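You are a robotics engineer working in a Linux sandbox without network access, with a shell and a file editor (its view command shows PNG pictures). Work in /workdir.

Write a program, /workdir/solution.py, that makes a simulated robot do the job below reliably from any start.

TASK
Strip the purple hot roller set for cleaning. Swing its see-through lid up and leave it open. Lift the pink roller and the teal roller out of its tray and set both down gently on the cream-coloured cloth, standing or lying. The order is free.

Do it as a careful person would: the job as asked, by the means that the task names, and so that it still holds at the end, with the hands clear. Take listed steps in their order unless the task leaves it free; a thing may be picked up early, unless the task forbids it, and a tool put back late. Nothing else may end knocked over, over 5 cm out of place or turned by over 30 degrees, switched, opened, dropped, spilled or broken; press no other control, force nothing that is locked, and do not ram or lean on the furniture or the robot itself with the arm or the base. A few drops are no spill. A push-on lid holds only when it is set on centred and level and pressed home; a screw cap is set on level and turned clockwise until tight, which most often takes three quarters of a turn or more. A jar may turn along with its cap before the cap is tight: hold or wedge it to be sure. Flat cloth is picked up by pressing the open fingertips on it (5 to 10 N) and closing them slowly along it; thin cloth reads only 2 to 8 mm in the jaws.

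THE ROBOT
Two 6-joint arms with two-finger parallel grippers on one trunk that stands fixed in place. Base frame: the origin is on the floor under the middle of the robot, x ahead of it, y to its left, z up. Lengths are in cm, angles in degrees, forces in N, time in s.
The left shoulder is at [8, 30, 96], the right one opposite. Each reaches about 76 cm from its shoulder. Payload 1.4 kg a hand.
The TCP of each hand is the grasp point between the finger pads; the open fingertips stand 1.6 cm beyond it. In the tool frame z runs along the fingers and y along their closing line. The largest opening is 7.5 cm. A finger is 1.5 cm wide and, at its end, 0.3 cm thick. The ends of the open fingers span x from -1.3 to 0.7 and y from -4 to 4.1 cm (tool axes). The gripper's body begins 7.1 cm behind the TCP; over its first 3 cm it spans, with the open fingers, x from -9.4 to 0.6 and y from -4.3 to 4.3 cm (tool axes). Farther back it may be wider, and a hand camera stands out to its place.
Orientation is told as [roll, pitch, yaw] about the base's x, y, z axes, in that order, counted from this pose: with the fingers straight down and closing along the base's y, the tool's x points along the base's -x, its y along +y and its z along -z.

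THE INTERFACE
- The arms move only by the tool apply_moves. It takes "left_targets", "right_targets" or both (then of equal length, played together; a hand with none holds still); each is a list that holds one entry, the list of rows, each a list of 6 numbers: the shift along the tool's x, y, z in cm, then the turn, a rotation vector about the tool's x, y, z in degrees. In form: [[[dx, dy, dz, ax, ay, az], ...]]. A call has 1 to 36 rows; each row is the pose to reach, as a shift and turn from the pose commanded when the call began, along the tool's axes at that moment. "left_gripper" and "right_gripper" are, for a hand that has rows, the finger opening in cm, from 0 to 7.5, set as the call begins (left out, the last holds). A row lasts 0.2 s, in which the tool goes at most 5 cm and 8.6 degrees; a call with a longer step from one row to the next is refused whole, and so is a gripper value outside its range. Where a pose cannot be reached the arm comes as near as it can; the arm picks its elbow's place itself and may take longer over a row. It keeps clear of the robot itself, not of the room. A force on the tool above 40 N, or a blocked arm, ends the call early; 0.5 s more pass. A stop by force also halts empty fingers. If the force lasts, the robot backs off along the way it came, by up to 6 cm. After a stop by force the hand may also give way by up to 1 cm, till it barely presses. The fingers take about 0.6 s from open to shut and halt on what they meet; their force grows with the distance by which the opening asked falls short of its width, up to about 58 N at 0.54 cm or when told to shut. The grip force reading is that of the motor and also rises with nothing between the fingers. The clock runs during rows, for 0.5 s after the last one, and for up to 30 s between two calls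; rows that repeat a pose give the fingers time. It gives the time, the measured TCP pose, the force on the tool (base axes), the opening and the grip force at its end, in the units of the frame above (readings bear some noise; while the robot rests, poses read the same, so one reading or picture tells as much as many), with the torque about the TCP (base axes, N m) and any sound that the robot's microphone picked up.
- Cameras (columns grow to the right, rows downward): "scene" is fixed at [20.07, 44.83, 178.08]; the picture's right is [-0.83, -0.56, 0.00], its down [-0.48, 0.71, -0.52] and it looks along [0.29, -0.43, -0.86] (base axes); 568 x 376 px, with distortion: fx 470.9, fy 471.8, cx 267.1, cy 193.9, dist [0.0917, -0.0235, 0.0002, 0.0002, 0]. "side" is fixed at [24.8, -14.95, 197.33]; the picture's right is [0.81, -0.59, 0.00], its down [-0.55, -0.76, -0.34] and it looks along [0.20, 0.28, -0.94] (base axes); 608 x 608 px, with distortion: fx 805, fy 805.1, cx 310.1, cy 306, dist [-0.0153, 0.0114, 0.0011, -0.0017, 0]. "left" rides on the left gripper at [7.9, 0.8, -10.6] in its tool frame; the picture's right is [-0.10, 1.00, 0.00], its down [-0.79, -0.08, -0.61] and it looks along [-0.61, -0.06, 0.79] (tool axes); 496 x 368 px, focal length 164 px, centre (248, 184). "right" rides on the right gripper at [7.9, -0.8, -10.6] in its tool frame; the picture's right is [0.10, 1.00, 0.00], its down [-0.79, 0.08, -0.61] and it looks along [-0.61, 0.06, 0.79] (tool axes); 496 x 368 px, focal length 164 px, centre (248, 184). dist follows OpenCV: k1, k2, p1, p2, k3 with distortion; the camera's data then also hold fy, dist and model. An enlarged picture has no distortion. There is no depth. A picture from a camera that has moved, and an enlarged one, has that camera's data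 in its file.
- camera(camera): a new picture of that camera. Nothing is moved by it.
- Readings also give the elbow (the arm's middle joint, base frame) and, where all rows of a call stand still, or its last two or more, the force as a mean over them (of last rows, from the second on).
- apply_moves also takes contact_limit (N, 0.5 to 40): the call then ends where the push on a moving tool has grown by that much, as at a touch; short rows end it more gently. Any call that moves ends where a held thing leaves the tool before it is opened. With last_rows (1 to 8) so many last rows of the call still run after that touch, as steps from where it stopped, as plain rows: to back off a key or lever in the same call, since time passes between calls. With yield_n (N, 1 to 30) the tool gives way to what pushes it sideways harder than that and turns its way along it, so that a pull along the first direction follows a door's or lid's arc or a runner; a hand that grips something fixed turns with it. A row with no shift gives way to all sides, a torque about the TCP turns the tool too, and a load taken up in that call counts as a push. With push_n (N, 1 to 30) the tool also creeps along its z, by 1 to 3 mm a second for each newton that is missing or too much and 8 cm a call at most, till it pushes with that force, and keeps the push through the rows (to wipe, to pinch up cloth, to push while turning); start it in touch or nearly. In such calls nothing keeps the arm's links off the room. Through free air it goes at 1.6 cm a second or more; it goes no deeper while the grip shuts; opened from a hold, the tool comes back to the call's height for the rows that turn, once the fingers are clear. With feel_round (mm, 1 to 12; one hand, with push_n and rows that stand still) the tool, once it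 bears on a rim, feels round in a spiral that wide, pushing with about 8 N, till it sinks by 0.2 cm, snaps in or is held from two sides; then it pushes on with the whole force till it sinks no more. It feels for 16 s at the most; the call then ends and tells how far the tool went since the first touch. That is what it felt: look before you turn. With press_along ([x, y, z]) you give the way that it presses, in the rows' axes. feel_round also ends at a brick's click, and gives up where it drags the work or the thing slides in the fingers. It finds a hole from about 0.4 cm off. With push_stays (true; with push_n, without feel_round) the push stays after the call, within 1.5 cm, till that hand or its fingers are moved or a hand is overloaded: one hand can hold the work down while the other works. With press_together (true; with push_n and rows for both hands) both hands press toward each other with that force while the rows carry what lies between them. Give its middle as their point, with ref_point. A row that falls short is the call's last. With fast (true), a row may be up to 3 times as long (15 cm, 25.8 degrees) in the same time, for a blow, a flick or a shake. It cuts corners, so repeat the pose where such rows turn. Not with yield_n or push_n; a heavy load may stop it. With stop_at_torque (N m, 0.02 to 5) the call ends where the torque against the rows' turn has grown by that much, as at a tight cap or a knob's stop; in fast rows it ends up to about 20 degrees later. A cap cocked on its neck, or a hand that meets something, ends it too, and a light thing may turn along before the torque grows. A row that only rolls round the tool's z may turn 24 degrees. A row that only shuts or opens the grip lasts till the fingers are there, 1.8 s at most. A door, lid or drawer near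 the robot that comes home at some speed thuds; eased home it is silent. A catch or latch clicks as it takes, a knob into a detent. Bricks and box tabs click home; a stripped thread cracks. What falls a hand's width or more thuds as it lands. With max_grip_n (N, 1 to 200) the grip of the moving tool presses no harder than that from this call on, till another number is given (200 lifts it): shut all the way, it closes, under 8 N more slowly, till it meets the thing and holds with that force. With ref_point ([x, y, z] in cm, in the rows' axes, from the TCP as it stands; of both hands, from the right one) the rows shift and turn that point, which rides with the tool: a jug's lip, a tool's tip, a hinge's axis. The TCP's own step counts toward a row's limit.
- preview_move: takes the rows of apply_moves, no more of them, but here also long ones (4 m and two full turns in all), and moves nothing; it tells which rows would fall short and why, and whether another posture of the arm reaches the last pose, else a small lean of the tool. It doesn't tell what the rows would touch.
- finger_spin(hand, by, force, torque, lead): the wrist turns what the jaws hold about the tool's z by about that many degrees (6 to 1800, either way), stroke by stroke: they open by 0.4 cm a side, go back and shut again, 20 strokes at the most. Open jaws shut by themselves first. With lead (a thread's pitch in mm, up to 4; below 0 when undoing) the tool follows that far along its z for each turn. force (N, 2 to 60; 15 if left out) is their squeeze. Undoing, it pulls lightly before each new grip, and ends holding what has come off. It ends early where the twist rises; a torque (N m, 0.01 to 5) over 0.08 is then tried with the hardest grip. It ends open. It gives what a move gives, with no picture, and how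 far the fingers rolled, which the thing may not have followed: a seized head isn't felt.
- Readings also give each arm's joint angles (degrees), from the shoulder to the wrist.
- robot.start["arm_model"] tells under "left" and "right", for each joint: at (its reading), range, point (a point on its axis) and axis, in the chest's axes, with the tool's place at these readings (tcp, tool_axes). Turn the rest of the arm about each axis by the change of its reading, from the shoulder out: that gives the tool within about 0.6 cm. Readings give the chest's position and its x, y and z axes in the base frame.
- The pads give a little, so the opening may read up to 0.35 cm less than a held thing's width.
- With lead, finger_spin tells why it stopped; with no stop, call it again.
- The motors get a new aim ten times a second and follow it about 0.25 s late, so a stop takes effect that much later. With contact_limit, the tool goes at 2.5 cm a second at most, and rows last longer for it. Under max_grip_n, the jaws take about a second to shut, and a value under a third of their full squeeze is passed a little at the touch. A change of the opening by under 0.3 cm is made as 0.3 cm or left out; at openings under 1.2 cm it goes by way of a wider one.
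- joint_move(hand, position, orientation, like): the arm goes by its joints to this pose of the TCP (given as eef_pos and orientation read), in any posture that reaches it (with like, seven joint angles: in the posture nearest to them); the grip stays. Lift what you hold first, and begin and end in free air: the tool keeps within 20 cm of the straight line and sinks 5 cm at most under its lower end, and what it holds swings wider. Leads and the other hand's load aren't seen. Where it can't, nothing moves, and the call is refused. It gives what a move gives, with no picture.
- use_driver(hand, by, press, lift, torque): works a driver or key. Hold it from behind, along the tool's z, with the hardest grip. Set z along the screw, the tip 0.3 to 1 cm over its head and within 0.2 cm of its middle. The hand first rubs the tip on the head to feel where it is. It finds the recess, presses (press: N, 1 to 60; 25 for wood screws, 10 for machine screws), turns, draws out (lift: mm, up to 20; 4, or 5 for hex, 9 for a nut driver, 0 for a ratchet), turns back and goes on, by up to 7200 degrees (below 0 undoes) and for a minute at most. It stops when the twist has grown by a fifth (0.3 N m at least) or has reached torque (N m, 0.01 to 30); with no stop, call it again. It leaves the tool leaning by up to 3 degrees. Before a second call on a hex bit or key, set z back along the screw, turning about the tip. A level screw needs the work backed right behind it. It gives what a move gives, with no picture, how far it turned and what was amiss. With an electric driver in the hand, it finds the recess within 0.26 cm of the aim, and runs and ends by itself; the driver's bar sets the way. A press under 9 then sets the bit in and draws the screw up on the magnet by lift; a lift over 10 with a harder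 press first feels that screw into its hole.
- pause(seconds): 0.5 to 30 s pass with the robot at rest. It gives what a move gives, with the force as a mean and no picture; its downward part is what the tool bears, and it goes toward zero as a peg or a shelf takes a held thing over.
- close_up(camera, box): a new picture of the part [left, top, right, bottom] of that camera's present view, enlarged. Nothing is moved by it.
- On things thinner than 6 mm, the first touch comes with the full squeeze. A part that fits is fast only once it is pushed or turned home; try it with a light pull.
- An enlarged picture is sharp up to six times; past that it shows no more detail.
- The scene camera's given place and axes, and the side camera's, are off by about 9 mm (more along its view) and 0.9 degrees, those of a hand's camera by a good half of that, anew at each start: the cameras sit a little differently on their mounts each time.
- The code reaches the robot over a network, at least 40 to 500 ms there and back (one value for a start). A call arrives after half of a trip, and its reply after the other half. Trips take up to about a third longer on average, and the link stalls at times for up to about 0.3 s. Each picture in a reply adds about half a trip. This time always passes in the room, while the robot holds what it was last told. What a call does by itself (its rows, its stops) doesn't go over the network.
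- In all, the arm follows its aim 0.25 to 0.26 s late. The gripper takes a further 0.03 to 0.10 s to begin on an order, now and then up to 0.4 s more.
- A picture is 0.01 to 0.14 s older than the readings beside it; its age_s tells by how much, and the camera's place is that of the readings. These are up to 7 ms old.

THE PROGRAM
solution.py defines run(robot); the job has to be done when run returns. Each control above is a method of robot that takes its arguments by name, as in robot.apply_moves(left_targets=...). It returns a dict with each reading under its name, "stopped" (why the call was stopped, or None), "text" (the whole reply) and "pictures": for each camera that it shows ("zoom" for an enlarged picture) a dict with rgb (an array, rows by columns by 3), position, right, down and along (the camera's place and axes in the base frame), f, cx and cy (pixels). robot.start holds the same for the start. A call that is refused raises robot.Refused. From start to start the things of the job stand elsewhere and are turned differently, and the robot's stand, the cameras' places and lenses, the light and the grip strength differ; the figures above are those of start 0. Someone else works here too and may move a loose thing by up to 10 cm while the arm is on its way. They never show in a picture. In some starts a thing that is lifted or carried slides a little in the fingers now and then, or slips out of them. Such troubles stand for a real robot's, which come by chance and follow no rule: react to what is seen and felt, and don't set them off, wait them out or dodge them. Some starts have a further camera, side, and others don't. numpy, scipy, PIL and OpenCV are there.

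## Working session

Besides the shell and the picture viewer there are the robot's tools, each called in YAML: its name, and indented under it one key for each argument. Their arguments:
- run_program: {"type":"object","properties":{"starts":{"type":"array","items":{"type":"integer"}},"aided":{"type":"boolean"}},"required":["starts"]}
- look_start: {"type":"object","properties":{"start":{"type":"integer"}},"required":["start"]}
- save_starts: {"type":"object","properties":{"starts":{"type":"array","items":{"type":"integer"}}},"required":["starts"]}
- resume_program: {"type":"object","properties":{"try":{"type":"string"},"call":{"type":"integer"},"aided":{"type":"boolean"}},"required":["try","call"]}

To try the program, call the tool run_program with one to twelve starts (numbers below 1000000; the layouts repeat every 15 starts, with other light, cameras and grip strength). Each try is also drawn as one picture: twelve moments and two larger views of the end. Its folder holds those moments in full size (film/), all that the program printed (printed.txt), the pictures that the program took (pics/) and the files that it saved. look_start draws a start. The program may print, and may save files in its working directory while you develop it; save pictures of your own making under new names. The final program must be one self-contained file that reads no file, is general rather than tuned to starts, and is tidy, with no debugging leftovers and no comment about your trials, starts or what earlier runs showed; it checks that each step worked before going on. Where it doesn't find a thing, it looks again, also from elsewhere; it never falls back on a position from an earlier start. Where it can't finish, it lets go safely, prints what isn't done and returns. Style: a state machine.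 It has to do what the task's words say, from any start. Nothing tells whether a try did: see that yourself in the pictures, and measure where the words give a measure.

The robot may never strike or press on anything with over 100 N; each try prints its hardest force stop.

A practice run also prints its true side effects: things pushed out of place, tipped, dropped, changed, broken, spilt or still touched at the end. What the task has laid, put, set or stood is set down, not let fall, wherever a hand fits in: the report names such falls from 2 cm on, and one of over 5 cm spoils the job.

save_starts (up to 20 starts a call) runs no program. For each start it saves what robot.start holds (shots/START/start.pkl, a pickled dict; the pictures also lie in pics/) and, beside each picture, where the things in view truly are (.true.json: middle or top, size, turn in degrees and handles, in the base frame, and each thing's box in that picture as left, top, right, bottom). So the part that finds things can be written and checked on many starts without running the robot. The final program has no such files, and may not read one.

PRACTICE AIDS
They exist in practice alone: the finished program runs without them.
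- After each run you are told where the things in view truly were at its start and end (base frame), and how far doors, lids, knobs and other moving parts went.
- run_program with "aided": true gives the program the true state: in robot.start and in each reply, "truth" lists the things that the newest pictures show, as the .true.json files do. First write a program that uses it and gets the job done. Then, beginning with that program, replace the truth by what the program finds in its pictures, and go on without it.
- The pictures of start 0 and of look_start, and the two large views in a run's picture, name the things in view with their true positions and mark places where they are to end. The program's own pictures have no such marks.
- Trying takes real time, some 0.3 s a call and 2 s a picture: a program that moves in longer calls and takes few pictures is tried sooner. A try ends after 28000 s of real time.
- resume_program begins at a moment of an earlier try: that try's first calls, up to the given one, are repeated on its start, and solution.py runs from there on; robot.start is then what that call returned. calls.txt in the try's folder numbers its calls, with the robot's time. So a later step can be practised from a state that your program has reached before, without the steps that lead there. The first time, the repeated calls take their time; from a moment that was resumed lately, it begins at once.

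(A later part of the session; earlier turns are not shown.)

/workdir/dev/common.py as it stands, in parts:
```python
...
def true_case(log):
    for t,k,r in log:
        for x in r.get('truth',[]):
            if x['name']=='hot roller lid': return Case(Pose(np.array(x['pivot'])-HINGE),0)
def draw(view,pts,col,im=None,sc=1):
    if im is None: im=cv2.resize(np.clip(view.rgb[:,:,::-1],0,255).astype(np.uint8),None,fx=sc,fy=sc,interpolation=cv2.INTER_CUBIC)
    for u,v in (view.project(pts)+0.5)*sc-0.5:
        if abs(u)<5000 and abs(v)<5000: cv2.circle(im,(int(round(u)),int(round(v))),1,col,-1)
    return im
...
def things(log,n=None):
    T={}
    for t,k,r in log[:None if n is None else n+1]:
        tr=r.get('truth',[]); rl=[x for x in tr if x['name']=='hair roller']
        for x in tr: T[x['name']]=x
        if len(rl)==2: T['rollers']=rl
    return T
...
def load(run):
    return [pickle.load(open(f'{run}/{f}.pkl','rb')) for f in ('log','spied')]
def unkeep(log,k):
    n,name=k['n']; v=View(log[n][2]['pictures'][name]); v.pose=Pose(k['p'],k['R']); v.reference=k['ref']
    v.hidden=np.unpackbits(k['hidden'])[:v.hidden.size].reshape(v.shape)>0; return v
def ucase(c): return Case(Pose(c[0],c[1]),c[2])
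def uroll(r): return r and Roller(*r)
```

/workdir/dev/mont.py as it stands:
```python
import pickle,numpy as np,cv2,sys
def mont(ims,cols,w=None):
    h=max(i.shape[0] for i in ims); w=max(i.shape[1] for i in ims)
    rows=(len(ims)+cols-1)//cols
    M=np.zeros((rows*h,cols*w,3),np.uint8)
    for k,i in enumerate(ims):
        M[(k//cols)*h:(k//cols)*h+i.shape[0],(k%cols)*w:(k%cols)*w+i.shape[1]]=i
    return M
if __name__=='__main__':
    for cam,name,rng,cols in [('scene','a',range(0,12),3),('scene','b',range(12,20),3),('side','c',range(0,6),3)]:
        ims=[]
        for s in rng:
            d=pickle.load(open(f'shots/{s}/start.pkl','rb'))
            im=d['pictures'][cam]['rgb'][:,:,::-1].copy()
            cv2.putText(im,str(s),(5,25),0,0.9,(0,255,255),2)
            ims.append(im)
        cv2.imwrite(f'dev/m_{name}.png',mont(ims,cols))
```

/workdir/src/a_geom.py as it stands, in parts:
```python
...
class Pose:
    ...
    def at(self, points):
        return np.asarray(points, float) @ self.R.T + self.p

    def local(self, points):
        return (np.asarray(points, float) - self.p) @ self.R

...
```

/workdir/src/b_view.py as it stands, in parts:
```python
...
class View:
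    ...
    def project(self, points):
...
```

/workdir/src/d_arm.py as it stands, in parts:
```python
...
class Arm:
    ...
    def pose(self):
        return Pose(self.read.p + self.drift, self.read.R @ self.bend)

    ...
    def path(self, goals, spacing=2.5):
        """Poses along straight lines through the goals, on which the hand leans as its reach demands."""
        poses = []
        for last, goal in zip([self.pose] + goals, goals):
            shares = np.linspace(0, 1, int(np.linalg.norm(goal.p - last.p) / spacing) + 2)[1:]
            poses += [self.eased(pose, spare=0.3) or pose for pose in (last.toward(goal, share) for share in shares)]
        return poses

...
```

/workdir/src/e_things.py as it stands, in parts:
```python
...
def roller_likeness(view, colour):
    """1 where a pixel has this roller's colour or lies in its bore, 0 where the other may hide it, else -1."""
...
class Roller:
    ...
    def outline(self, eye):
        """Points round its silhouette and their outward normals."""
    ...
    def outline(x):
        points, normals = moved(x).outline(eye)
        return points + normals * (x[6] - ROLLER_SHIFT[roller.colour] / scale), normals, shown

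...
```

run_program:
  starts: [36,45,47,48,50,52]
  aided: true

```text
start 36: the program ran to its end; ended at 196 s after 106 calls; force stops 0; side effects: none; picture: runs/018_start36/film.png
truly, at the start (base frame, cm): hot roller lid middle [57.9, 11.0, 100.7], turned to -0.0 degrees (shut 0.0, open 95.0); hair roller middle [59.3, 15.2, 99.1], turned 117.0 degrees; cotton handkerchief middle [48.7, -17.7, 90.1], its own corners [[62.9, -31.5, 90.1], [62.7, -5.5, 90.2], [36.2, -5.0, 90.1], [36.4, -31.0, 90.5]], 100% lying open; hair roller middle [61.3, 4.4, 99.1], turned -36.0 degrees; blue washcloth middle [51.8, 40.1, 90.3], its own corners [[66.2, 30.2, 90.3], [62.1, 53.7, 90.3], [38.2, 49.8, 90.3], [42.4, 26.2, 90.4]], 100% lying open; hot roller set power switch middle [50.1, 4.5, 92.8], turned to -24.0 degrees (shut -24.0, open 24.0); hot roller set middle [58.0, 11.0, 94.2], turned -90.0 degrees; spin dryer power switch middle [60.1, 54.5, 110.6], turned to -24.0 degrees (shut -24.0, open 24.0); counter scale tare button middle [72.4, 26.5, 91.9], slid to -0.0 (shut 0.0, open 0.2)
truly, at the end (base frame, cm): hot roller lid middle [68.9, 11.0, 103.2], turned to 87.6 degrees (shut 0.0, open 95.0); hair roller middle [45.4, -19.2, 93.1], turned 60.0 degrees; cotton handkerchief middle [48.7, -17.7, 90.1], its own corners [[62.8, -31.5, 90.1], [62.7, -5.5, 90.2], [36.2, -5.0, 90.1], [36.4, -31.0, 90.5]], 100% lying open; hair roller middle [53.8, -15.8, 93.1], turned -78.0 degrees; blue washcloth middle [51.8, 40.1, 90.3], its own corners [[66.2, 30.2, 90.3], [62.1, 53.7, 90.3], [38.2, 49.8, 90.3], [42.4, 26.2, 90.4]], 100% lying open
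truly, parts that move: hot roller lid turns from 0 (shut) to 95 (open) degrees: -0 at the start, -0 to 87.8 on the way, 87.6 at the end; hot roller set power switch turns from -24 (shut) to 24 (open) degrees: -24 at the start, -24 to -24 on the way, -24 at the end; spin dryer power switch turns from -24 (shut) to 24 (open) degrees: -24 at the start, -24 to -24 on the way, -24 at the end; counter scale tare button slides from 0 (shut) to 2 (open) mm: -0 at the start, -0 to -0 on the way, -0 at the end; folding counter side top drawer slides from 0 (shut) to 360 (open) mm: 0 at the start, 0 to 0 on the way, 0 at the end; steam iron heat dial turns from 0 (shut) to 270 (open) degrees: 0 at the start, 0 to 0 on the way, 0 at the end; folding counter side second drawer slides from 0 (shut) to 360 (open) mm: 0 at the start, 0 to 0 on the way, 0 at the end
37 !drop 0.00 l p[ 59.71  14.7  106.95] o[ 36. -40. -64.] lag[-0.03  0.02 -0.25] w3.07 F[ 1.  0. -0.]
SET_DOWN: hack drop
Done: the lid stands open and both rollers rest on the cloth.

start 45: the program ran to its end; ended at 379 s after 178 calls; force stops 0; side effects: none; picture: runs/018_start45/film.png
truly, at the start (base frame, cm): hot roller lid middle [57.9, 11.0, 100.7], turned to -0.0 degrees (shut 0.0, open 95.0); hair roller middle [54.6, 10.5, 99.1], turned -91.0 degrees; cotton handkerchief middle [48.7, -17.7, 90.1], its own corners [[62.9, -31.5, 90.1], [62.7, -5.5, 90.2], [36.2, -5.0, 90.1], [36.4, -31.0, 90.5]], 100% lying open; hair roller middle [59.9, 7.1, 99.1], turned 47.0 degrees; blue washcloth middle [51.8, 40.1, 90.3], its own corners [[66.2, 30.2, 90.3], [62.1, 53.7, 90.3], [38.2, 49.8, 90.3], [42.4, 26.2, 90.4]], 100% lying open; hot roller set power switch middle [50.1, 4.5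, 92.8], turned to -24.0 degrees (shut -24.0, open 24.0); hot roller set middle [58.0, 11.0, 94.2], turned -90.0 degrees; spin dryer power switch middle [60.1, 54.5, 110.6], turned to -24.0 degrees (shut -24.0, open 24.0); counter scale tare button middle [72.4, 26.5, 91.9], slid to -0.0 (shut 0.0, open 0.2)
truly, at the end (base frame, cm): hot roller lid middle [69.0, 11.0, 103.2], turned to 87.8 degrees (shut 0.0, open 95.0); hair roller middle [54.3, -12.9, 91.6], turned 137.0 degrees; cotton handkerchief middle [48.7, -17.7, 90.1], its own corners [[62.8, -31.5, 90.1], [62.7, -5.5, 90.2], [36.2, -5.0, 90.1], [36.4, -31.0, 90.5]], 100% lying open; hair roller middle [47.9, -21.2, 93.1], turned 20.0 degrees; blue washcloth middle [51.8, 40.1, 90.3], its own corners [[66.2, 30.2, 90.3], [62.1, 53.7, 90.3], [38.2, 49.8, 90.3], [42.4, 26.2, 90.4]], 100% lying open; spin dryer power switch middle [60.1, 54.5, 110.6], turned to -24.0 degrees (shut -24.0, open 24.0); catch cup middle [45.0, 77.0, 94.3], turned 90.0 degrees
truly, parts that move: hot roller lid turns from 0 (shut) to 95 (open) degrees: -0 at the start, -0 to 88.1 on the way, 87.8 at the end; hot roller set power switch turns from -24 (shut) to 24 (open) degrees: -24 at the start, -24 to -24 on the way, -24 at the end; spin dryer power switch turns from -24 (shut) to 24 (open) degrees: -24 at the start, -24 to -24 on the way, -24 at the end; counter scale tare button slides from 0 (shut) to 2 (open) mm: -0 at the start, -0 to -0 on the way, -0 at the end; folding counter side top drawer slides from 0 (shut) to 360 (open) mm: 0 at the start, 0 to 0 on the way, 0 at the end; steam iron heat dial turns from 0 (shut) to 270 (open) degrees: 0 at the start, 0 to 0 on the way, 0 at the end; folding counter side second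 drawer slides from 0 (shut) to 360 (open) mm: 0 at the start, 0 to 0 on the way, 0 at the end
37 !drop 0.00 l p[ 53.54   9.68 110.34] o[ 36. -40. -71.] lag[ 0.2   0.07 -0.56] w2.98 F[ 0.  0. -2.]
SET_DOWN: hack drop
PICK: the pink roller is not where it was
PICK: the pink roller is not where it was
SURVEY: no roller that is still to be moved is seen within reach
PICK: the pink roller is not where it was
SURVEY: no roller that is still to be moved is seen within reach
PICK: the pink roller is not where it was
SURVEY: no roller that is still to be moved is seen within reach
Done: the lid stands open and both rollers rest on the cloth.

start 47: the program ran to its end; ended at 214 s after 119 calls; force stops 0; side effects: none; picture: runs/018_start47/film.png
truly, at the start (base frame, cm): hot roller lid middle [57.9, 11.0, 100.7], turned to -0.0 degrees (shut 0.0, open 95.0); hair roller middle [60.4, 18.9, 99.1], turned 75.0 degrees; cotton handkerchief middle [48.7, -17.7, 90.1], its own corners [[62.9, -31.5, 90.1], [62.7, -5.5, 90.2], [36.2, -5.0, 90.1], [36.4, -31.0, 90.5]], 100% lying open; hair roller middle [55.2, 7.2, 99.1], turned 123.0 degrees; blue washcloth middle [51.8, 40.1, 90.3], its own corners [[66.2, 30.2, 90.3], [62.1, 53.7, 90.3], [38.2, 49.8, 90.3], [42.4, 26.2, 90.4]], 100% lying open; hot roller set power switch middle [50.1, 4.5, 92.8], turned to -24.0 degrees (shut -24.0, open 24.0); hot roller set middle [58.0, 11.0, 94.2], turned -90.0 degrees
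truly, at the end (base frame, cm): hot roller lid middle [69.2, 11.0, 103.0], turned to 89.9 degrees (shut 0.0, open 95.0); hair roller middle [46.9, -20.9, 93.1], turned 42.0 degrees; cotton handkerchief middle [48.7, -17.6, 90.1], its own corners [[63.0, -31.3, 90.1], [62.4, -5.2, 90.2], [36.2, -5.0, 90.1], [36.5, -31.0, 90.5]], 100% lying open; hair roller middle [52.6, -12.8, 91.6], turned 139.0 degrees; blue washcloth middle [51.8, 40.1, 90.3], its own corners [[66.2, 30.2, 90.3], [62.1, 53.7, 90.3], [38.2, 49.8, 90.3], [42.4, 26.2, 90.4]], 100% lying open
truly, parts that move: hot roller lid turns from 0 (shut) to 95 (open) degrees: -0 at the start, -0 to 89.9 on the way, 89.9 at the end; hot roller set power switch turns from -24 (shut) to 24 (open) degrees: -24 at the start, -24 to -24 on the way, -24 at the end; folding counter side top drawer slides from 0 (shut) to 360 (open) mm: 0 at the start, 0 to 0 on the way, 0 at the end; counter scale tare button slides from 0 (shut) to 2 (open) mm: -0 at the start, -0 to -0 on the way, -0 at the end; steam iron heat dial turns from 0 (shut) to 270 (open) degrees: 0 at the start, 0 to 0 on the way, 0 at the end; folding counter side second drawer slides from 0 (shut) to 360 (open) mm: 0 at the start, 0 to 0 on the way, 0 at the end
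37 !drop 0.00 l p[ 54.09   7.54 107.75] o[-36. -41.  23.] lag[-0.13 -0.07  0.29] w2.97 F[-6.  2. -4.]
SET_DOWN: hack drop
PICK: the pink roller is not where it was
Done: the lid stands open and both rollers rest on the cloth.

start 48: the program ran to its end; ended at 232 s after 111 calls; force stops 0; side effects: none; picture: runs/018_start48/film.png
truly, at the start (base frame, cm): hot roller lid middle [62.9, 11.0, 100.7], turned to -0.0 degrees (shut 0.0, open 95.0); hair roller middle [64.2, 15.1, 99.1], turned 84.0 degrees; cotton handkerchief middle [53.7, -17.7, 90.1], its own corners [[67.9, -31.5, 90.1], [67.7, -5.5, 90.2], [41.2, -5.0, 90.1], [41.4, -31.0, 90.5]], 100% lying open; hair roller middle [59.1, 17.4, 99.1], turned -152.0 degrees; blue washcloth middle [56.8, 40.1, 90.3], its own corners [[71.2, 30.2, 90.3], [67.1, 53.7, 90.3], [43.2, 49.8, 90.3], [47.4, 26.2, 90.4]], 100% lying open; hot roller set power switch middle [55.1, 4.5, 92.8], turned to -24.0 degrees (shut -24.0, open 24.0); folding counter side top drawer middle [58.6, -10.8, 74.2], slid to 0.0 (shut 0.0, open 36.0); hot roller set middle [63.0, 11.0, 94.2], turned -90.0 degrees; folding counter cupboard right door middle [41.8, 35.9, 47.5], turned to 0.0 degrees (shut 0.0, open 105.0)
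truly, at the end (base frame, cm): hot roller lid middle [74.1, 11.0, 103.1], turned to 89.1 degrees (shut 0.0, open 95.0); hair roller middle [49.7, -20.5, 93.1], turned 51.0 degrees; cotton handkerchief middle [53.7, -17.7, 90.1], its own corners [[67.9, -31.5, 90.1], [67.7, -5.5, 90.2], [41.2, -5.0, 90.1], [41.4, -31.0, 90.5]], 100% lying open; hair roller middle [48.2, -12.4, 91.6], turned 134.0 degrees; blue washcloth middle [56.8, 40.1, 90.3], its own corners [[71.2, 30.2, 90.3], [67.1, 53.7, 90.3], [43.2, 49.8, 90.3], [47.4, 26.2, 90.4]], 100% lying open
truly, parts that move: hot roller lid turns from 0 (shut) to 95 (open) degrees: -0 at the start, -0 to 89.1 on the way, 89.1 at the end; hot roller set power switch turns from -24 (shut) to 24 (open) degrees: -24 at the start, -24 to -24 on the way, -24 at the end; folding counter side top drawer slides from 0 (shut) to 360 (open) mm: 0 at the start, 0 to 0 on the way, 0 at the end; folding counter cupboard right door turns from 0 (shut) to 105 (open) degrees: 0 at the start, 0 to 0 on the way, 0 at the end; counter scale tare button slides from 0 (shut) to 2 (open) mm: -0 at the start, -0 to -0 on the way, -0 at the end; steam iron heat dial turns from 0 (shut) to 270 (open) degrees: 0 at the start, 0 to 0 on the way, 0 at the end; folding counter side second drawer slides from 0 (shut) to 360 (open) mm: 0 at the start, 0 to 0 on the way, 0 at the end
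38 !drop 0.00 l p[ 56.76  16.49 106.76] o[ 39. -42. -66.] lag[ 0.06 -0.04 -0.79] w3.01 F[ 4. -2.  0.]
SET_DOWN: hack drop
Done: the lid stands open and both rollers rest on the cloth.

start 50: the program ran to its end; ended at 440 s after 153 calls; force stops 0; side effects: hotroller was dropped, not set down; hair roller was let fall 6 cm into its place; picture: runs/018_start50/film.png
truly, at the start (base frame, cm): hot roller lid middle [57.9, 11.0, 100.7], turned to -0.0 degrees (shut 0.0, open 95.0); hair roller middle [60.4, 14.5, 99.1], turned 104.0 degrees; cotton handkerchief middle [48.7, -17.7, 90.1], its own corners [[62.9, -31.5, 90.1], [62.7, -5.5, 90.2], [36.2, -5.0, 90.1], [36.4, -31.0, 90.5]], 100% lying open; hair roller middle [61.1, 5.8, 99.1], turned -24.0 degrees; blue washcloth middle [51.8, 40.1, 90.3], its own corners [[66.2, 30.2, 90.3], [62.1, 53.7, 90.3], [38.2, 49.8, 90.3], [42.4, 26.2, 90.4]], 100% lying open; hot roller set power switch middle [50.1, 4.5, 92.8], turned to -24.0 degrees (shut -24.0, open 24.0); hot roller set middle [58.0, 11.0, 94.2], turned -90.0 degrees; spin dryer power switch middle [60.1, 54.5, 110.6], turned to -24.0 degrees (shut -24.0, open 24.0); counter scale tare button middle [72.4, 26.5, 91.9], slid to -0.0 (shut 0.0, open 0.2)
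truly, at the end (base frame, cm): hot roller lid middle [69.0, 11.0, 103.2], turned to 88.5 degrees (shut 0.0, open 95.0); hair roller middle [56.8, 13.4, 97.6], turned 156.0 degrees; cotton handkerchief middle [48.7, -17.7, 90.1], its own corners [[62.9, -31.5, 90.1], [62.7, -5.5, 90.2], [36.2, -5.0, 90.1], [36.4, -31.0, 90.5]], 100% lying open; hair roller middle [49.3, -21.1, 93.1], turned -54.0 degrees; blue washcloth middle [51.8, 40.1, 90.3], its own corners [[66.2, 30.2, 90.3], [62.1, 53.7, 90.3], [38.2, 49.8, 90.3], [42.4, 26.2, 90.4]], 100% lying open; catch cup middle [45.0, 77.0, 94.3], turned 90.0 degrees
truly, parts that move: hot roller lid turns from 0 (shut) to 95 (open) degrees: -0 at the start, -0 to 88.5 on the way, 88.5 at the end; hot roller set power switch turns from -24 (shut) to 24 (open) degrees: -24 at the start, -24 to -24 on the way, -24 at the end; spin dryer power switch turns from -24 (shut) to 24 (open) degrees: -24 at the start, -24 to -24 on the way, -24 at the end; counter scale tare button slides from 0 (shut) to 2 (open) mm: -0 at the start, -0 to -0 on the way, -0 at the end; folding counter side top drawer slides from 0 (shut) to 360 (open) mm: 0 at the start, 0 to 0 on the way, 0 at the end; steam iron heat dial turns from 0 (shut) to 270 (open) degrees: 0 at the start, 0 to 0 on the way, 0 at the end; folding counter side second drawer slides from 0 (shut) to 360 (open) mm: 0 at the start, 0 to 0 on the way, 0 at the end
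PICK: the pink roller is not where it was
46 !drop 0.00 l p[ 54.81  10.72 107.84] o[-36. -40.  27.] lag[ 0.14 -0.16 -0.7 ] w3.10 F[ 4. -1.  1.]
SET_DOWN: hack drop
SURVEY: no roller that is still to be moved is seen within reach
SURVEY: no roller that is still to be moved is seen within reach
SURVEY: no roller that is still to be moved is seen within reach
SURVEY: no roller that is still to be moved is seen within reach
SURVEY: no roller that is still to be moved is seen within reach
SURVEY: no roller that is still to be moved is seen within reach
SURVEY: no roller that is still to be moved is seen within reach
SURVEY: no roller that is still to be moved is seen within reach
SURVEY: no roller that is still to be moved is seen within reach
SURVEY: no roller that is still to be moved is seen within reach
SURVEY: no roller that is still to be moved is seen within reach
Not done: the pink roller is not set down on the cloth

start 52: the program ran to its end; ended at 735 s after 285 calls; force stops 0; side effects: hotroller was dropped, not set down; hair roller was let fall 7 cm into its place; picture: runs/018_start52/film.png
truly, at the start (base frame, cm): hot roller lid middle [57.9, 16.0, 100.7], turned to -0.0 degrees (shut 0.0, open 95.0); hair roller middle [56.6, 17.5, 99.1], turned -54.0 degrees; cotton handkerchief middle [48.7, -12.7, 90.1], its own corners [[62.9, -26.5, 90.1], [62.7, -0.5, 90.2], [36.2, 0.0, 90.1], [36.4, -26.0, 90.5]], 100% lying open; hair roller middle [56.2, 23.8, 99.1], turned 0.0 degrees; blue washcloth middle [51.8, 45.1, 90.3], its own corners [[66.2, 35.2, 90.3], [62.1, 58.7, 90.3], [38.2, 54.8, 90.3], [42.4, 31.2, 90.4]], 100% lying open; spin dryer power switch middle [60.1, 59.5, 110.6], turned to -24.0 degrees (shut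 -24.0, open 24.0); folding counter side top drawer middle [53.6, -5.8, 74.2], slid to 0.0 (shut 0.0, open 36.0); catch cup middle [45.0, 82.0, 94.3], turned 90.0 degrees; steam iron middle [75.0, -15.0, 97.6], turned -90.0 degrees; steam iron heat dial middle [75.0, -16.5, 97.9], turned to 0.0 degrees (shut 0.0, open 270.0)
truly, at the end (base frame, cm): hot roller lid middle [69.1, 16.0, 103.1], turned to 88.7 degrees (shut 0.0, open 95.0); hair roller middle [58.8, 11.0, 97.6], turned -5.0 degrees; cotton handkerchief middle [48.7, -12.7, 90.1], its own corners [[62.9, -26.5, 90.1], [62.7, -0.5, 90.2], [36.2, 0.0, 90.1], [36.4, -26.0, 90.5]], 100% lying open; hair roller middle [45.7, -17.5, 93.1], turned -3.0 degrees; blue washcloth middle [51.8, 45.1, 90.3], its own corners [[66.2, 35.2, 90.3], [62.1, 58.7, 90.3], [38.2, 54.8, 90.3], [42.4, 31.2, 90.4]], 100% lying open
truly, parts that move: hot roller lid turns from 0 (shut) to 95 (open) degrees: -0 at the start, -0 to 88.7 on the way, 88.7 at the end; spin dryer power switch turns from -24 (shut) to 24 (open) degrees: -24 at the start, -24 to -24 on the way, -24 at the end; folding counter side top drawer slides from 0 (shut) to 360 (open) mm: 0 at the start, 0 to 0 on the way, 0 at the end; steam iron heat dial turns from 0 (shut) to 270 (open) degrees: 0 at the start, 0 to 0 on the way, 0 at the end; hot roller set power switch turns from -24 (shut) to 24 (open) degrees: -24 at the start, -24 to -24 on the way, -24 at the end; counter scale tare button slides from 0 (shut) to 2 (open) mm: -0 at the start, -0 to -0 on the way, -0 at the end
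PICK: the teal roller is not where it was
55 !drop 0.00 l p[ 56.65  17.87 108.27] o[-33. -38.  33.] lag[ 0.21 -0.15 -0.42] w3.04 F[ 5. -2.  3.]
SET_DOWN: hack drop
SURVEY: no roller that is still to be moved is seen within reach
SURVEY: no roller that is still to be moved is seen within reach
SURVEY: no roller that is still to be moved is seen within reach
SURVEY: no roller that is still to be moved is seen within reach
SURVEY: no roller that is still to be moved is seen within reach
SURVEY: no roller that is still to be moved is seen within reach
SURVEY: no roller that is still to be moved is seen within reach
SURVEY: no roller that is still to be moved is seen within reach
SURVEY: no roller that is still to be moved is seen within reach
SURVEY: no roller that is still to be moved is seen within reach
SURVEY: no roller that is still to be moved is seen within reach
Not done: the pink roller is not set down on the cloth
```

```bash
cd /workdir && for s in 45 50 52; do echo == $s; sed -n '/hack drop/,$p' runs/018_start$s/notes.txt | grep "roller pink\|plan\|sight pink\|setback" | cut -c1-200 | sed 's/ p\[.*F\[[^]]*\]//' | head -28; done
```

```text
== 45
39 setback hack drop
49 roller pink 0.62 pink[56.38 13.87 99.54] ax[-0.5  -0.87  0.  ] 866
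49 plan 2.47 l teal[ 58.67   6.23 100.99] ax[0. 0. 1.] pose[ 58.67   6.23 102.49] o[  0. -52. -24.] 5.50
77 roller pink 0.75 pink[56.41 13.91 99.54] ax[-0.5  -0.87  0.  ] 355
77 plan 2.29 l pink[56.41 13.91 99.54] ax[-0.5  -0.87  0.  ] pose[ 56.41  13.91 100.44] o[  0. -60. -30.] 7.50
79 sight pink [56.31 13.95 99.45] [0. 0. 0.] [-0.1   0.03 -0.09] 1.00
81 sight pink [55.51 13.95 99.45] [-0.8  0.   0. ] [-0.8  0.   0. ] 0.00
81 setback the pink roller is not where it was
91 roller pink 0.24 pink[56.23 13.85 99.54] ax[-0.5  -0.87  0.  ] 807
91 roller pink 0.76 pink[56.4  13.9  99.54] ax[-0.5  -0.87  0.  ] 368
91 plan 2.30 l pink[56.4  13.9  99.54] ax[-0.5  -0.87  0.  ] pose[ 56.4   13.9  100.44] o[  0. -60. -30.] 7.50
93 sight pink [56.39 13.9  99.48] [0.27 0.   0.  ] [-0.02  0.   -0.07] 1.00
95 sight pink [56.05 14.05 99.47] [-0.4  0.   0. ] [-0.34  0.14 -0.  ] 0.05
95 setback the pink roller is not where it was
105 roller pink 0.28 pink[56.28 13.84 99.54] ax[-0.5  -0.87  0.  ] 901
105 roller pink 0.75 pink[56.44 13.96 99.54] ax[-0.5  -0.87  0.  ] 372
105 plan 
105 setback no roller that is still to be moved is seen within reach
112 roller pink 0.63 pink[56.39 13.84 99.54] ax[-0.5  -0.87  0.  ] 809
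112 plan 2.39 l pink[56.39 13.84 99.54] ax[-0.5  -0.87  0.  ] pose[ 56.39  13.84 100.44] o[  0. -60. -30.] 7.50
114 sight pink [56.52 13.83 99.46] [ 0.8  -0.27  0.  ] [ 0.13 -0.01 -0.08] 1.00
116 sight pink [56.01 13.89 99.46] [-0.53  0.    0.  ] [-0.51  0.06 -0.  ] 0.00
116 setback the pink roller is not where it was
126 roller pink 0.26 pink[56.23 13.82 99.54] ax[-0.5  -0.87  0.  ] 866
126 roller pink 0.76 pink[56.43 13.96 99.54] ax[-0.5  -0.87  0.  ] 367
126 plan 
126 setback no roller that is still to be moved is seen within reach
133 roller pink 0.72 pink[56.36 13.86 99.54] ax[-0.5  -0.87  0.  ] 859
== 50
48 setback hack drop
58 roller pink 0.71 pink[56.18 14.58 98.28] ax[-0.5  -0.87  0.  ] 1066
58 plan 2.42 l teal[60.4   6.75 99.73] ax[0. 0. 1.] pose[ 60.4    6.75 101.23] o[  0. -56. -15.] 5.50
83 roller pink 0.84 pink[56.14 14.54 98.28] ax[-0.5  -0.87  0.  ] 580
83 plan 
83 setback no roller that is still to be moved is seen within reach
90 roller pink 0.84 pink[56.16 14.5  98.28] ax[-0.5  -0.87  0.  ] 1069
90 plan 
90 setback no roller that is still to be moved is seen within reach
97 roller pink 0.84 pink[56.18 14.56 98.28] ax[-0.5  -0.87  0.  ] 1085
97 plan 
97 setback no roller that is still to be moved is seen within reach
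104 roller pink 0.86 pink[56.18 14.56 98.28] ax[-0.5  -0.87  0.  ] 1072
104 plan 
104 setback no roller that is still to be moved is seen within reach
111 roller pink 0.85 pink[56.17 14.54 98.28] ax[-0.5  -0.87  0.  ] 1052
111 plan 
111 setback no roller that is still to be moved is seen within reach
118 roller pink 0.85 pink[56.13 14.53 98.28] ax[-0.5  -0.87  0.  ] 1083
118 plan 
118 setback no roller that is still to be moved is seen within reach
125 roller pink 0.83 pink[56.16 14.54 98.28] ax[-0.5  -0.87  0.  ] 1079
125 plan 
125 setback no roller that is still to be moved is seen within reach
132 roller pink 0.86 pink[56.14 14.56 98.28] ax[-0.5  -0.87  0.  ] 1071
132 plan 
132 setback no roller that is still to be moved is seen within reach
139 roller pink 0.86 pink[56.16 14.63 98.28] ax[-0.5  -0.87  0.  ] 1082
== 52
57 setback hack drop
67 roller pink 0.43 pink[59.14 11.39 98.84] ax[ 0. -1.  0.] 928
67 roller pink 0.36 pink[ 59.73  12.98 100.29] ax[0. 0. 1.] 353
69 roller pink 0.36 pink[59.16 11.35 98.84] ax[ 0. -1.  0.] 1030
69 roller pink 0.36 pink[ 59.73  12.98 100.29] ax[0. 0. 1.] 353
71 roller pink 0.21 pink[59.04 11.36 98.84] ax[ 0. -1.  0.] 1118
71 roller pink 0.36 pink[ 59.73  12.98 100.29] ax[0. 0. 1.] 353
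74 roller pink 0.05 pink[67.55 11.84 94.39] ax[0. 0. 1.] 1127
74 roller pink 0.36 pink[ 59.73  12.98 100.29] ax[0. 0. 1.] 353
76 roller pink 0.05 pink[67.6  11.84 94.39] ax[0. 0. 1.] 1334
76 roller pink 0.36 pink[ 59.73  12.98 100.29] ax[0. 0. 1.] 353
76 plan 2.38 l teal[ 59.36  23.34 100.29] ax[0. 0. 1.] pose[ 59.36  23.34 101.79] o[  0. -52. -31.] 5.50
105 roller pink 0.36 pink[ 59.71  12.96 100.29] ax[0. 0. 1.] 355
105 roller pink 0.36 pink[ 59.71  12.96 100.29] ax[0. 0. 1.] 355
107 roller pink 0.16 pink[ 59.59  12.79 100.29] ax[0. 0. 1.] 595
107 roller pink 0.36 pink[ 59.71  12.96 100.29] ax[0. 0. 1.] 355
109 roller pink 0.00 None 677
109 roller pink 0.36 pink[ 59.71  12.96 100.29] ax[0. 0. 1.] 355
112 roller pink 0.02 pink[66.75 11.24 94.39] ax[0. 0. 1.] 691
112 roller pink 0.36 pink[ 59.71  12.96 100.29] ax[0. 0. 1.] 355
114 roller pink 0.03 pink[67.41 11.51 94.39] ax[0. 0. 1.] 961
114 roller pink 0.36 pink[ 59.71  12.96 100.29] ax[0. 0. 1.] 355
114 plan 
114 setback no roller that is still to be moved is seen within reach
122 roller pink 0.15 pink[59.16 11.52 98.84] ax[ 0. -1.  0.] 671
122 roller pink 0.37 pink[ 59.73  12.93 100.29] ax[0. 0. 1.] 355
124 roller pink 0.11 pink[59.02 11.54 98.84] ax[ 0. -1.  0.] 921
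124 roller pink 0.37 pink[ 59.73  12.93 100.29] ax[0. 0. 1.] 355
```

```bash
cd /workdir && cat > dev/t38.py <<'E'
import sys; sys.path.insert(0,'/workdir/dev')
from common import *
rows=[]
for a in sys.argv[1:]:
    run,idx=a.split(':'); log,C=load(run); tc=true_case(log)
    fr=[c for c in C if c[0]=='find_rollers' and c[1]>=int(idx)][0]
    fixed,near,case,rs=fr[2]; case=ucase(case)
    T=things(log,fr[1])['rollers']; t=min(T,key=lambda t:-t['tilt']); print(fr[1],t)
    c=case.pose.at(tc.pose.local(t['centre']))
    ims=[]
    for k in fixed+near[-1:]:
        v=unkeep(log,k); 
        im=draw(v,np.vstack([uroll(r).outline(v.pose.p)[0] for r in rs]+[c]),(0,255,0),sc=2)
        lk=cv2.resize(cv2.cvtColor((127*(roller_likeness(v,'pink')+1)).astype(np.uint8),cv2.COLOR_GRAY2BGR),None,fx=2,fy=2)
        u=((v.project(c)+0.5)*2).astype(int)
        for i in (im,lk):
            i=cv2.copyMakeBorder(i,200,200,200,200,cv2.BORDER_CONSTANT)
            ims.append(i[u[1]+110:u[1]+290,u[0]+110:u[0]+290])
    rows.append(np.hstack(ims))
cv2.imwrite('dev/v.png',np.vstack(rows))
E
python3 dev/t38.py runs/018_start45:45 runs/018_start50:70 runs/018_start52:90
```

```text
49 {'name': 'hair roller', 'centre': [57.5, 14.8, 97.6], 'size': [3.2, 3.0, 6.0], 'yaw': 146.0, 'tilt': 90, 'foot_top_z': [95.6, 99.6]}
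83 {'name': 'hair roller', 'centre': [56.8, 13.4, 97.6], 'size': [3.2, 3.0, 6.0], 'yaw': 156.0, 'tilt': 90, 'foot_top_z': [96.1, 99.1]}Traceback (most recent call last):
  File "/workdir/dev/t38.py", line 19, in <module>
    rows.append(np.hstack(ims))
                ~~~~~~~~~^^^^^
    return _nx.concatenate(arrs, 1, dtype=dtype, casting=casting)
           ~~~~~~~~~~~~~~~^^^^^^^^^^^^^^^^^^^^^^^^^^^^^^^^^^^^^^^
ValueError: all the input array dimensions except for the concatenation axis must match exactly, but along dimension 0, the array at index 0 has size 180 and the array at index 4 has size 0
```

View /workdir/dev/v.png

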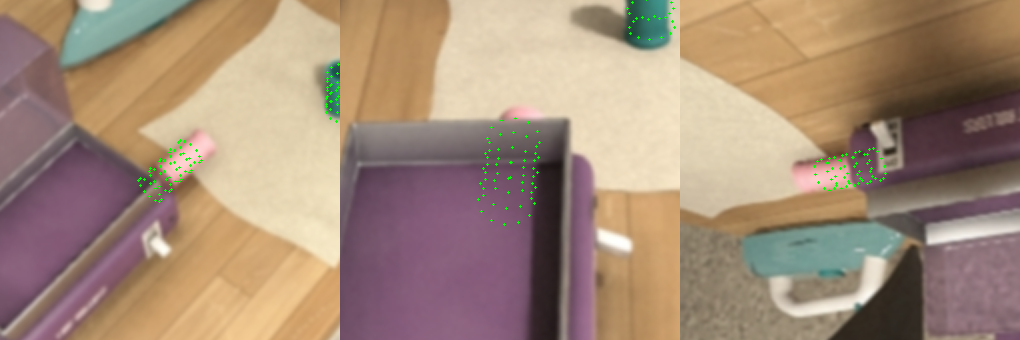

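```bash
cd /workdir && sed -i 's/u=((v.project(c)+0.5)\*2).astype(int)/u=np.clip(((v.project(c)+0.5)*2).astype(int),0,np.array(v.shape[::-1])*2)/' dev/t38.py && python3 dev/t38.py runs/018_start45:45 runs/018_start50:90 runs/018_start52:66 runs/018_start52:122
```

```text
49 {'name': 'hair roller', 'centre': [57.5, 14.8, 97.6], 'size': [3.2, 3.0, 6.0], 'yaw': 146.0, 'tilt': 90, 'foot_top_z': [95.6, 99.6]}
90 {'name': 'hair roller', 'centre': [56.8, 13.4, 97.6], 'size': [3.2, 3.0, 6.0], 'yaw': 156.0, 'tilt': 90, 'foot_top_z': [96.1, 99.1]}
67 {'name': 'hair roller', 'centre': [58.8, 11.0, 97.6], 'size': [3.2, 3.0, 6.0], 'yaw': -5.0, 'tilt': 90, 'foot_top_z': [95.4, 99.8]}
122 {'name': 'hair roller', 'centre': [58.8, 11.0, 97.6], 'size': [3.2, 3.0, 6.0], 'yaw': -5.0, 'tilt': 90, 'foot_top_z': [95.4, 99.8]}
```

View /workdir/dev/v.png

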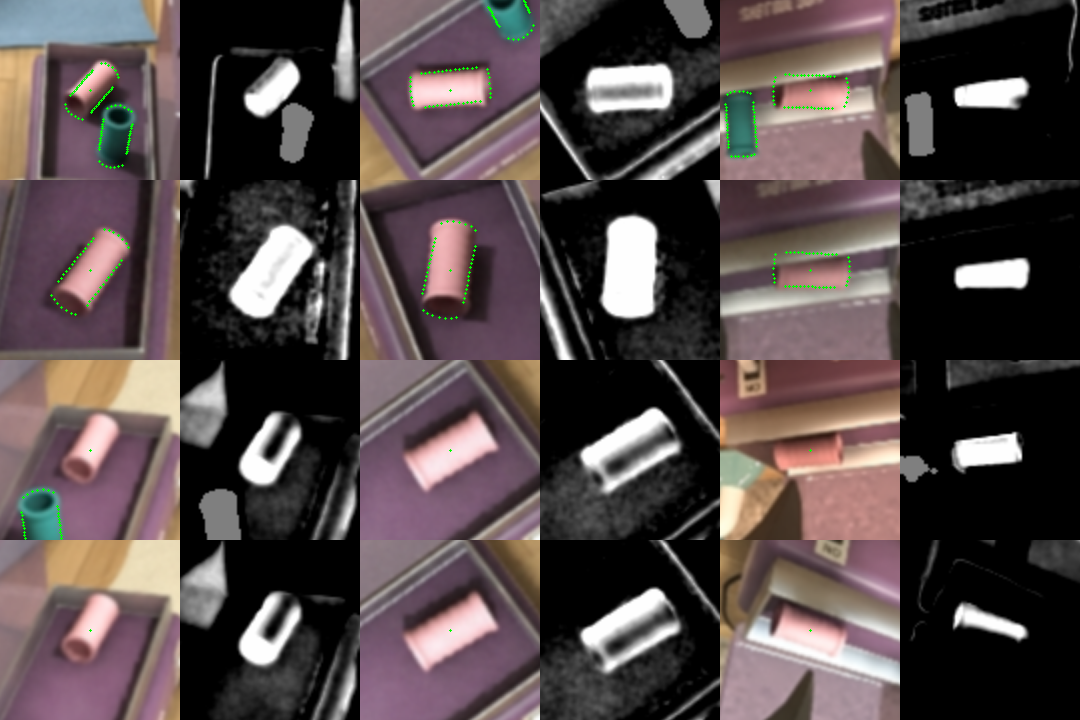

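```bash
cd /workdir && python3 - <<'E'
import sys; sys.path.insert(0,'/workdir/dev')
from common import *
log,C=load('runs/018_start52'); tc=true_case(log)
fr=[c for c in C if c[0]=='find_rollers' and c[1]>=122][0]
fixed,near,case,rs=fr[2]; case=ucase(case)
c=case.pose.at(tc.pose.local([58.8,11,97.6]))
for k in fixed+near[-1:]:
    v=unkeep(log,k); print(k['n'],v.reference)
    for t in np.linspace(-2,2,9):
        u=v.project(c+[t,0,0.5*0]) if k in fixed else v.project(c+[0,0,t]); u=np.round(u).astype(int)
        print(np.round(v.rgb[u[1],u[0]]),'m%.3f w%.3f'%(v.magenta[u[1],u[0]],v.warmth[u[1],u[0]]-v.reference[0]),'%.1f'%roller_likeness(v,'pink')[u[1],u[0]])
E
cat dev/sights.py; python3 dev/sights.py runs/018_start45 79 81 95
```

```text
(121, 'scene') (np.float32(0.039952956), np.float32(109.794))
[100.  66.  83.] m0.202 w0.020 -0.2
[186. 136. 142.] m0.133 w0.050 1.0
[246. 196. 197.] m0.097 w0.033 0.6
[255. 224. 224.] m0.064 w0.002 -0.7
[255. 229. 228.] m0.055 w-0.004 -1.0
[255. 222. 221.] m0.065 w0.007 -0.5
[248. 195. 193.] m0.098 w0.043 0.6
[218. 161. 158.] m0.116 w0.065 1.0
[85. 54. 59.] m0.176 w0.074 1.0
(122, 'side') (np.float32(0.018717505), np.float32(110.05614))
[107.  79.  98.] m0.182 w0.010 -0.6
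[169. 129. 140.] m0.140 w0.043 1.0
[253. 217. 222.] m0.084 w0.024 0.2
[250. 227. 232.] m0.067 w0.006 -0.5
[251. 222. 226.] m0.075 w0.016 -0.1
[251. 207. 210.] m0.096 w0.041 0.5
[214. 157. 158.] m0.131 w0.080 1.0
[86. 55. 54.] m0.160 w0.121 1.0
[44. 31. 35.] m0.146 w0.044 -0.9
(119, 'right') (np.float32(0.062329352), np.float32(115.23633))
[79. 64. 60.] m0.079 w0.019 -1.0
[61. 39. 44.] m0.183 w0.033 -0.7
[138.  94.  96.] m0.160 w0.055 1.0
[211. 151. 152.] m0.141 w0.046 1.0
[247. 193. 193.] m0.112 w0.020 0.2
[255. 230. 229.] m0.062 w-0.027 -1.0
[255. 235. 233.] m0.054 w-0.034 -1.0
[248. 229. 228.] m0.054 w-0.035 -1.0
[255. 254. 254.] m0.031 w-0.061 -1.0
from common import *
# usage: run n n n  -> the roller fits at these calls
run=sys.argv[1]; log,S=load(run); ims=[]
for name,n,d in S:
    if name=='refine_roller' and str(n) in sys.argv[2:] and d[3][0]>0.3 and (not ims or n!=lastn):
        lastn=n
        v=unkeep(log,d[0]); r=uroll(d[1]); out=uroll(d[5]); c=ucase(d[2])
        im=draw(v,r.outline(v.pose.p)[0],(255,0,0)); im=draw(v,out.outline(v.pose.p)[0],(0,255,255),im)
        cs,_=cv2.findContours(v.hidden.astype(np.uint8),cv2.RETR_LIST,cv2.CHAIN_APPROX_NONE); cv2.drawContours(im,cs,-1,(0,200,0),1)
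        im=draw(v,c.outline(v.pose.p)[0][c.outline(v.pose.p)[2]],(255,255,255),im)
        cv2.putText(im,'%d %s'%(n,d[6]),(5,15),0,.5,(0,0,255),1); ims.append(im)
cv2.imwrite('dev/v.png',mont(ims,3))
```

View /workdir/dev/v.png

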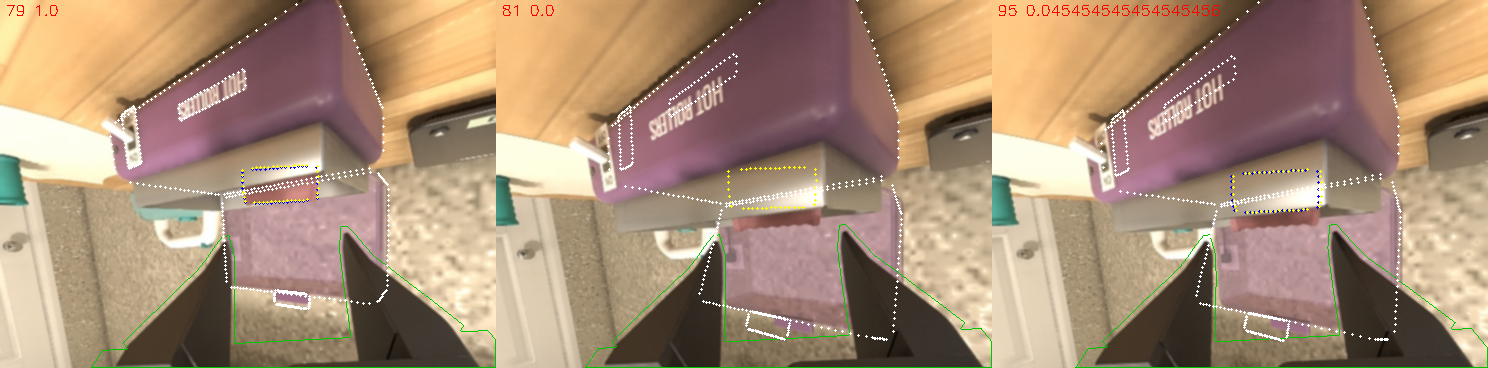

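```bash
cd /workdir && grep "^\(7[89]\|8[01]\|9[2-5]\|11[3-6]\) " runs/018_start45/notes.txt | cut -c1-230; sed -n '/^13[3-9] /,$p' runs/018_start45/notes.txt | grep "register\|fit\|sight\|plan" | cut -c1-230 | head -24
```

```text
78 move l p[ 49.56  18.12 105.23] o[ -1. -60. -29.] lag[-0.1   0.31 -0.22] w6.98 F[-4.  1. -1.] 16 {'left_gripper': 7.0}
79 fit view case[56.63 10.46 91.98] yaw0.2 lid87.8 0.78 0.78 0.78
79 register l p[ 49.78  18.11 105.08] o[ -3. -60. -27.] lag[-0.1   0.31 -0.22] w6.98 F[-4.  1. -1.] case[56.67 10.19 91.89] yaw-0.0 lid87.8 drift[-1.11 -0.5   1.13] bend[0.3 2.7 0.6]
79 sight pink [56.31 13.95 99.45] [0. 0. 0.] [-0.1   0.03 -0.09] 1.00
80 move l p[ 52.79  16.43 102.79] o[ -1. -59. -32.] lag[-0.26  0.35 -0.32] w7.49 F[-4.  1. -2.] 5 {'left_gripper': 7.5}
81 fit view case[58.62  9.87 90.6 ] yaw0.8 lid70.3 0.82 0.82 0.79
81 register l p[ 52.07  16.94 104.5 ] o[ -7. -55. -28.] lag[-0.26  0.35 -0.32] w7.49 F[-4.  1. -2.] case[56.67 10.19 91.89] yaw-0.0 lid70.3 drift[-1.83  0.01  2.84] bend[ 2.6  6.9 -1.8]
81 sight pink [55.51 13.95 99.45] [-0.8  0.   0. ] [-0.8  0.   0. ] 0.00
81 setback the pink roller is not where it was
81 state RECOVER
92 move l p[ 49.18  17.96 105.14] o[ -0. -60. -29.] lag[-0.47  0.16 -0.3 ] w6.89 F[-4.  1. -2.] 17 {'left_gripper': 7.0}
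93 fit view case[56.72 10.56 92.17] yaw-1.2 lid87.7 0.74 0.73 0.74
93 register l p[ 49.27  17.47 105.01] o[ -2. -59. -27.] lag[-0.47  0.16 -0.3 ] w6.89 F[-4.  1. -2.] case[56.67 10.19 91.89] yaw-0.0 lid87.7 drift[-1.2  -0.52  1.21] bend[-0.1  2.7  0.8]
93 sight pink [56.39 13.9  99.48] [0.27 0.   0.  ] [-0.02  0.   -0.07] 1.00
94 move l p[ 52.63  16.13 102.85] o[ -1. -59. -32.] lag[-0.5   0.08 -0.28] w7.49 F[-5.  1. -1.] 5 {'left_gripper': 7.5}
95 fit view case[58.21 10.18 90.84] yaw0.6 lid69.1 0.79 0.79 0.77
95 register l p[ 51.81  16.23 104.17] o[ -4. -57. -30.] lag[-0.5   0.08 -0.28] w7.49 F[-5.  1. -1.] case[56.67 10.19 91.89] yaw-0.0 lid69.1 drift[-2.02 -0.42  2.53] bend[ 1.3  5.3 -0.5]
95 sight pink [56.05 14.05 99.47] [-0.4  0.   0. ] [-0.34  0.14 -0.  ] 0.05
95 setback the pink roller is not where it was
95 state RECOVER
113 move l p[ 49.38  17.92 105.18] o[ -0. -59. -29.] lag[-0.26  0.18 -0.26] w6.89 F[-6.  2. -2.] 16 {'left_gripper': 7.0}
114 fit view case[56.76 10.62 92.22] yaw-1.0 lid87.5 0.75 0.75 0.74
114 register l p[ 49.27  17.51 104.83] o[ -2. -59. -26.] lag[-0.26  0.18 -0.26] w6.89 F[-6.  2. -2.] case[56.67 10.19 91.89] yaw-0.0 lid87.5 drift[-1.24 -0.5   1.2 ] bend[-0.1  2.6  0.8]
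114 sight pink [56.52 13.83 99.46] [ 0.8  -0.27  0.  ] [ 0.13 -0.01 -0.08] 1.00
115 move l p[ 52.96  16.18 103.  ] o[ -0. -60. -32.] lag[-0.3   0.21 -0.11] w7.49 F[-3.  1. -0.] 5 {'left_gripper': 7.5}
116 fit view case[58.3  10.2  90.77] yaw0.7 lid70.0 0.81 0.81 0.80
116 register l p[ 52.29  16.33 104.42] o[ -5. -56. -29.] lag[-0.3   0.21 -0.11] w7.49 F[-3.  1. -0.] case[56.67 10.19 91.89] yaw-0.0 lid70.0 drift[-1.91 -0.35  2.62] bend[ 1.7  5.8 -1.2]
116 sight pink [56.01 13.89 99.46] [-0.53  0.    0.  ] [-0.51  0.06 -0.  ] 0.00
116 setback the pink roller is not where it was
116 state RECOVER
133 fit view case[56.69 10.13 91.94] yaw-0.3 lid89.0 0.99 0.99 0.99
133 fit view case[56.67 10.2  91.91] yaw-0.0 lid87.6 0.98 0.98 0.98
133 plan 2.37 l p[ 24.57  45.98 105.54] o[  0. -20.  40.] lag[-0.08  0.11 -0.17] w6.89 F[-2. -3. -2.] pink[56.36 13.86 99.54] ax[-0.5  -0.87  0.  ] pose[ 56.36  13.86 100.44] o[  0. -60. -30.] 7.50
135 fit view case[56.7  10.54 92.19] yaw-0.8 lid87.7 0.78 0.78 0.78
135 register l p[ 49.31  17.65 104.83] o[ -3. -58. -26.] lag[-0.5   0.29 -0.48] w6.89 F[-4.  1. -1.] case[56.67 10.19 91.89] yaw-0.0 lid87.7 drift[-1.15 -0.51  1.19] bend[0.1 2.7 0.7]
135 sight pink [56.37 13.92 99.46] [0.27 0.   0.  ] [ 0.01  0.06 -0.08] 1.00
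137 fit view case[58.73 10.14 90.61] yaw0.9 lid72.2 0.85 0.85 0.80
137 register l p[ 51.92  16.46 104.43] o[ -7. -55. -29.] lag[-0.42  0.1  -0.4 ] w7.49 F[-4.  1. -1.] case[56.67 10.19 91.89] yaw-0.0 lid72.2 drift[-1.95 -0.25  2.91] bend[ 2.5  7.  -1.9]
137 sight pink [55.57 13.79 99.46] [-0.8  -0.13  0.  ] [-0.8  -0.13  0.  ] 0.00
142 fit view case[56.66 10.16 91.92] yaw0.0 lid88.8 0.99 0.99 0.63
142 fit view case[56.65 10.2  91.95] yaw-0.2 lid86.5 0.97 0.96 0.97
144 fit view case[54.56  9.55 92.21] yaw1.3 lid87.5 0.89 0.89 0.78
144 register l p[ 41.02  14.74 106.34] o[  7. -49. -18.] lag[-0.3   0.45 -0.46] w6.89 F[-2.  2. -2.] case[56.67 10.19 91.89] yaw-0.0 lid87.5 drift[-1.3  -0.16  1.32] bend[0.4 1.8 2. ]
147 fit view case[56.67 10.2  91.86] yaw0.1 lid88.9 0.99 0.99 0.99
147 fit view case[56.67 10.19 91.87] yaw0.1 lid87.6 0.98 0.98 0.98
147 plan 
149 fit view case[56.68 10.2  91.89] yaw-0.2 lid88.9 0.99 0.99 0.99
149 fit view case[56.67 10.18 91.9 ] yaw-0.1 lid87.5 0.98 0.98 0.98
151 fit view case[56.69 10.05 91.87] yaw-0.1 lid87.7 0.84 0.83 0.84
151 register l p[ 40.49  14.62 108.19] o[ -0. -44. -11.] lag[-0.34  0.35 -0.42] w6.89 F[-3.  2. -4.] case[56.67 10.19 91.89] yaw-0.0 lid87.7 drift[-1.14 -0.09  1.54] bend[0.3 2.5 2. ]
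154 fit view case[56.67 10.19 91.87] yaw0.0 lid89.0 1.00 1.00 1.00
154 fit view case[56.68 10.18 91.87] yaw-0.1 lid87.6 0.98 0.98 0.98
154 plan 2.33 l p[ 24.85  45.71 105.67] o[  0. -20.  40.] lag[-0.01 -0.19 -0.26] w6.89 F[-1. -2. -4.] pink[56.4  13.89 99.54] ax[-0.5  -0.87  0.  ] pose[ 56.4   13.89 100.44] o[  0. -60. -30.] 7.50
156 fit view case[56.76 10.65 92.21] yaw-0.9 lid87.5 0.76 0.76 0.75
```

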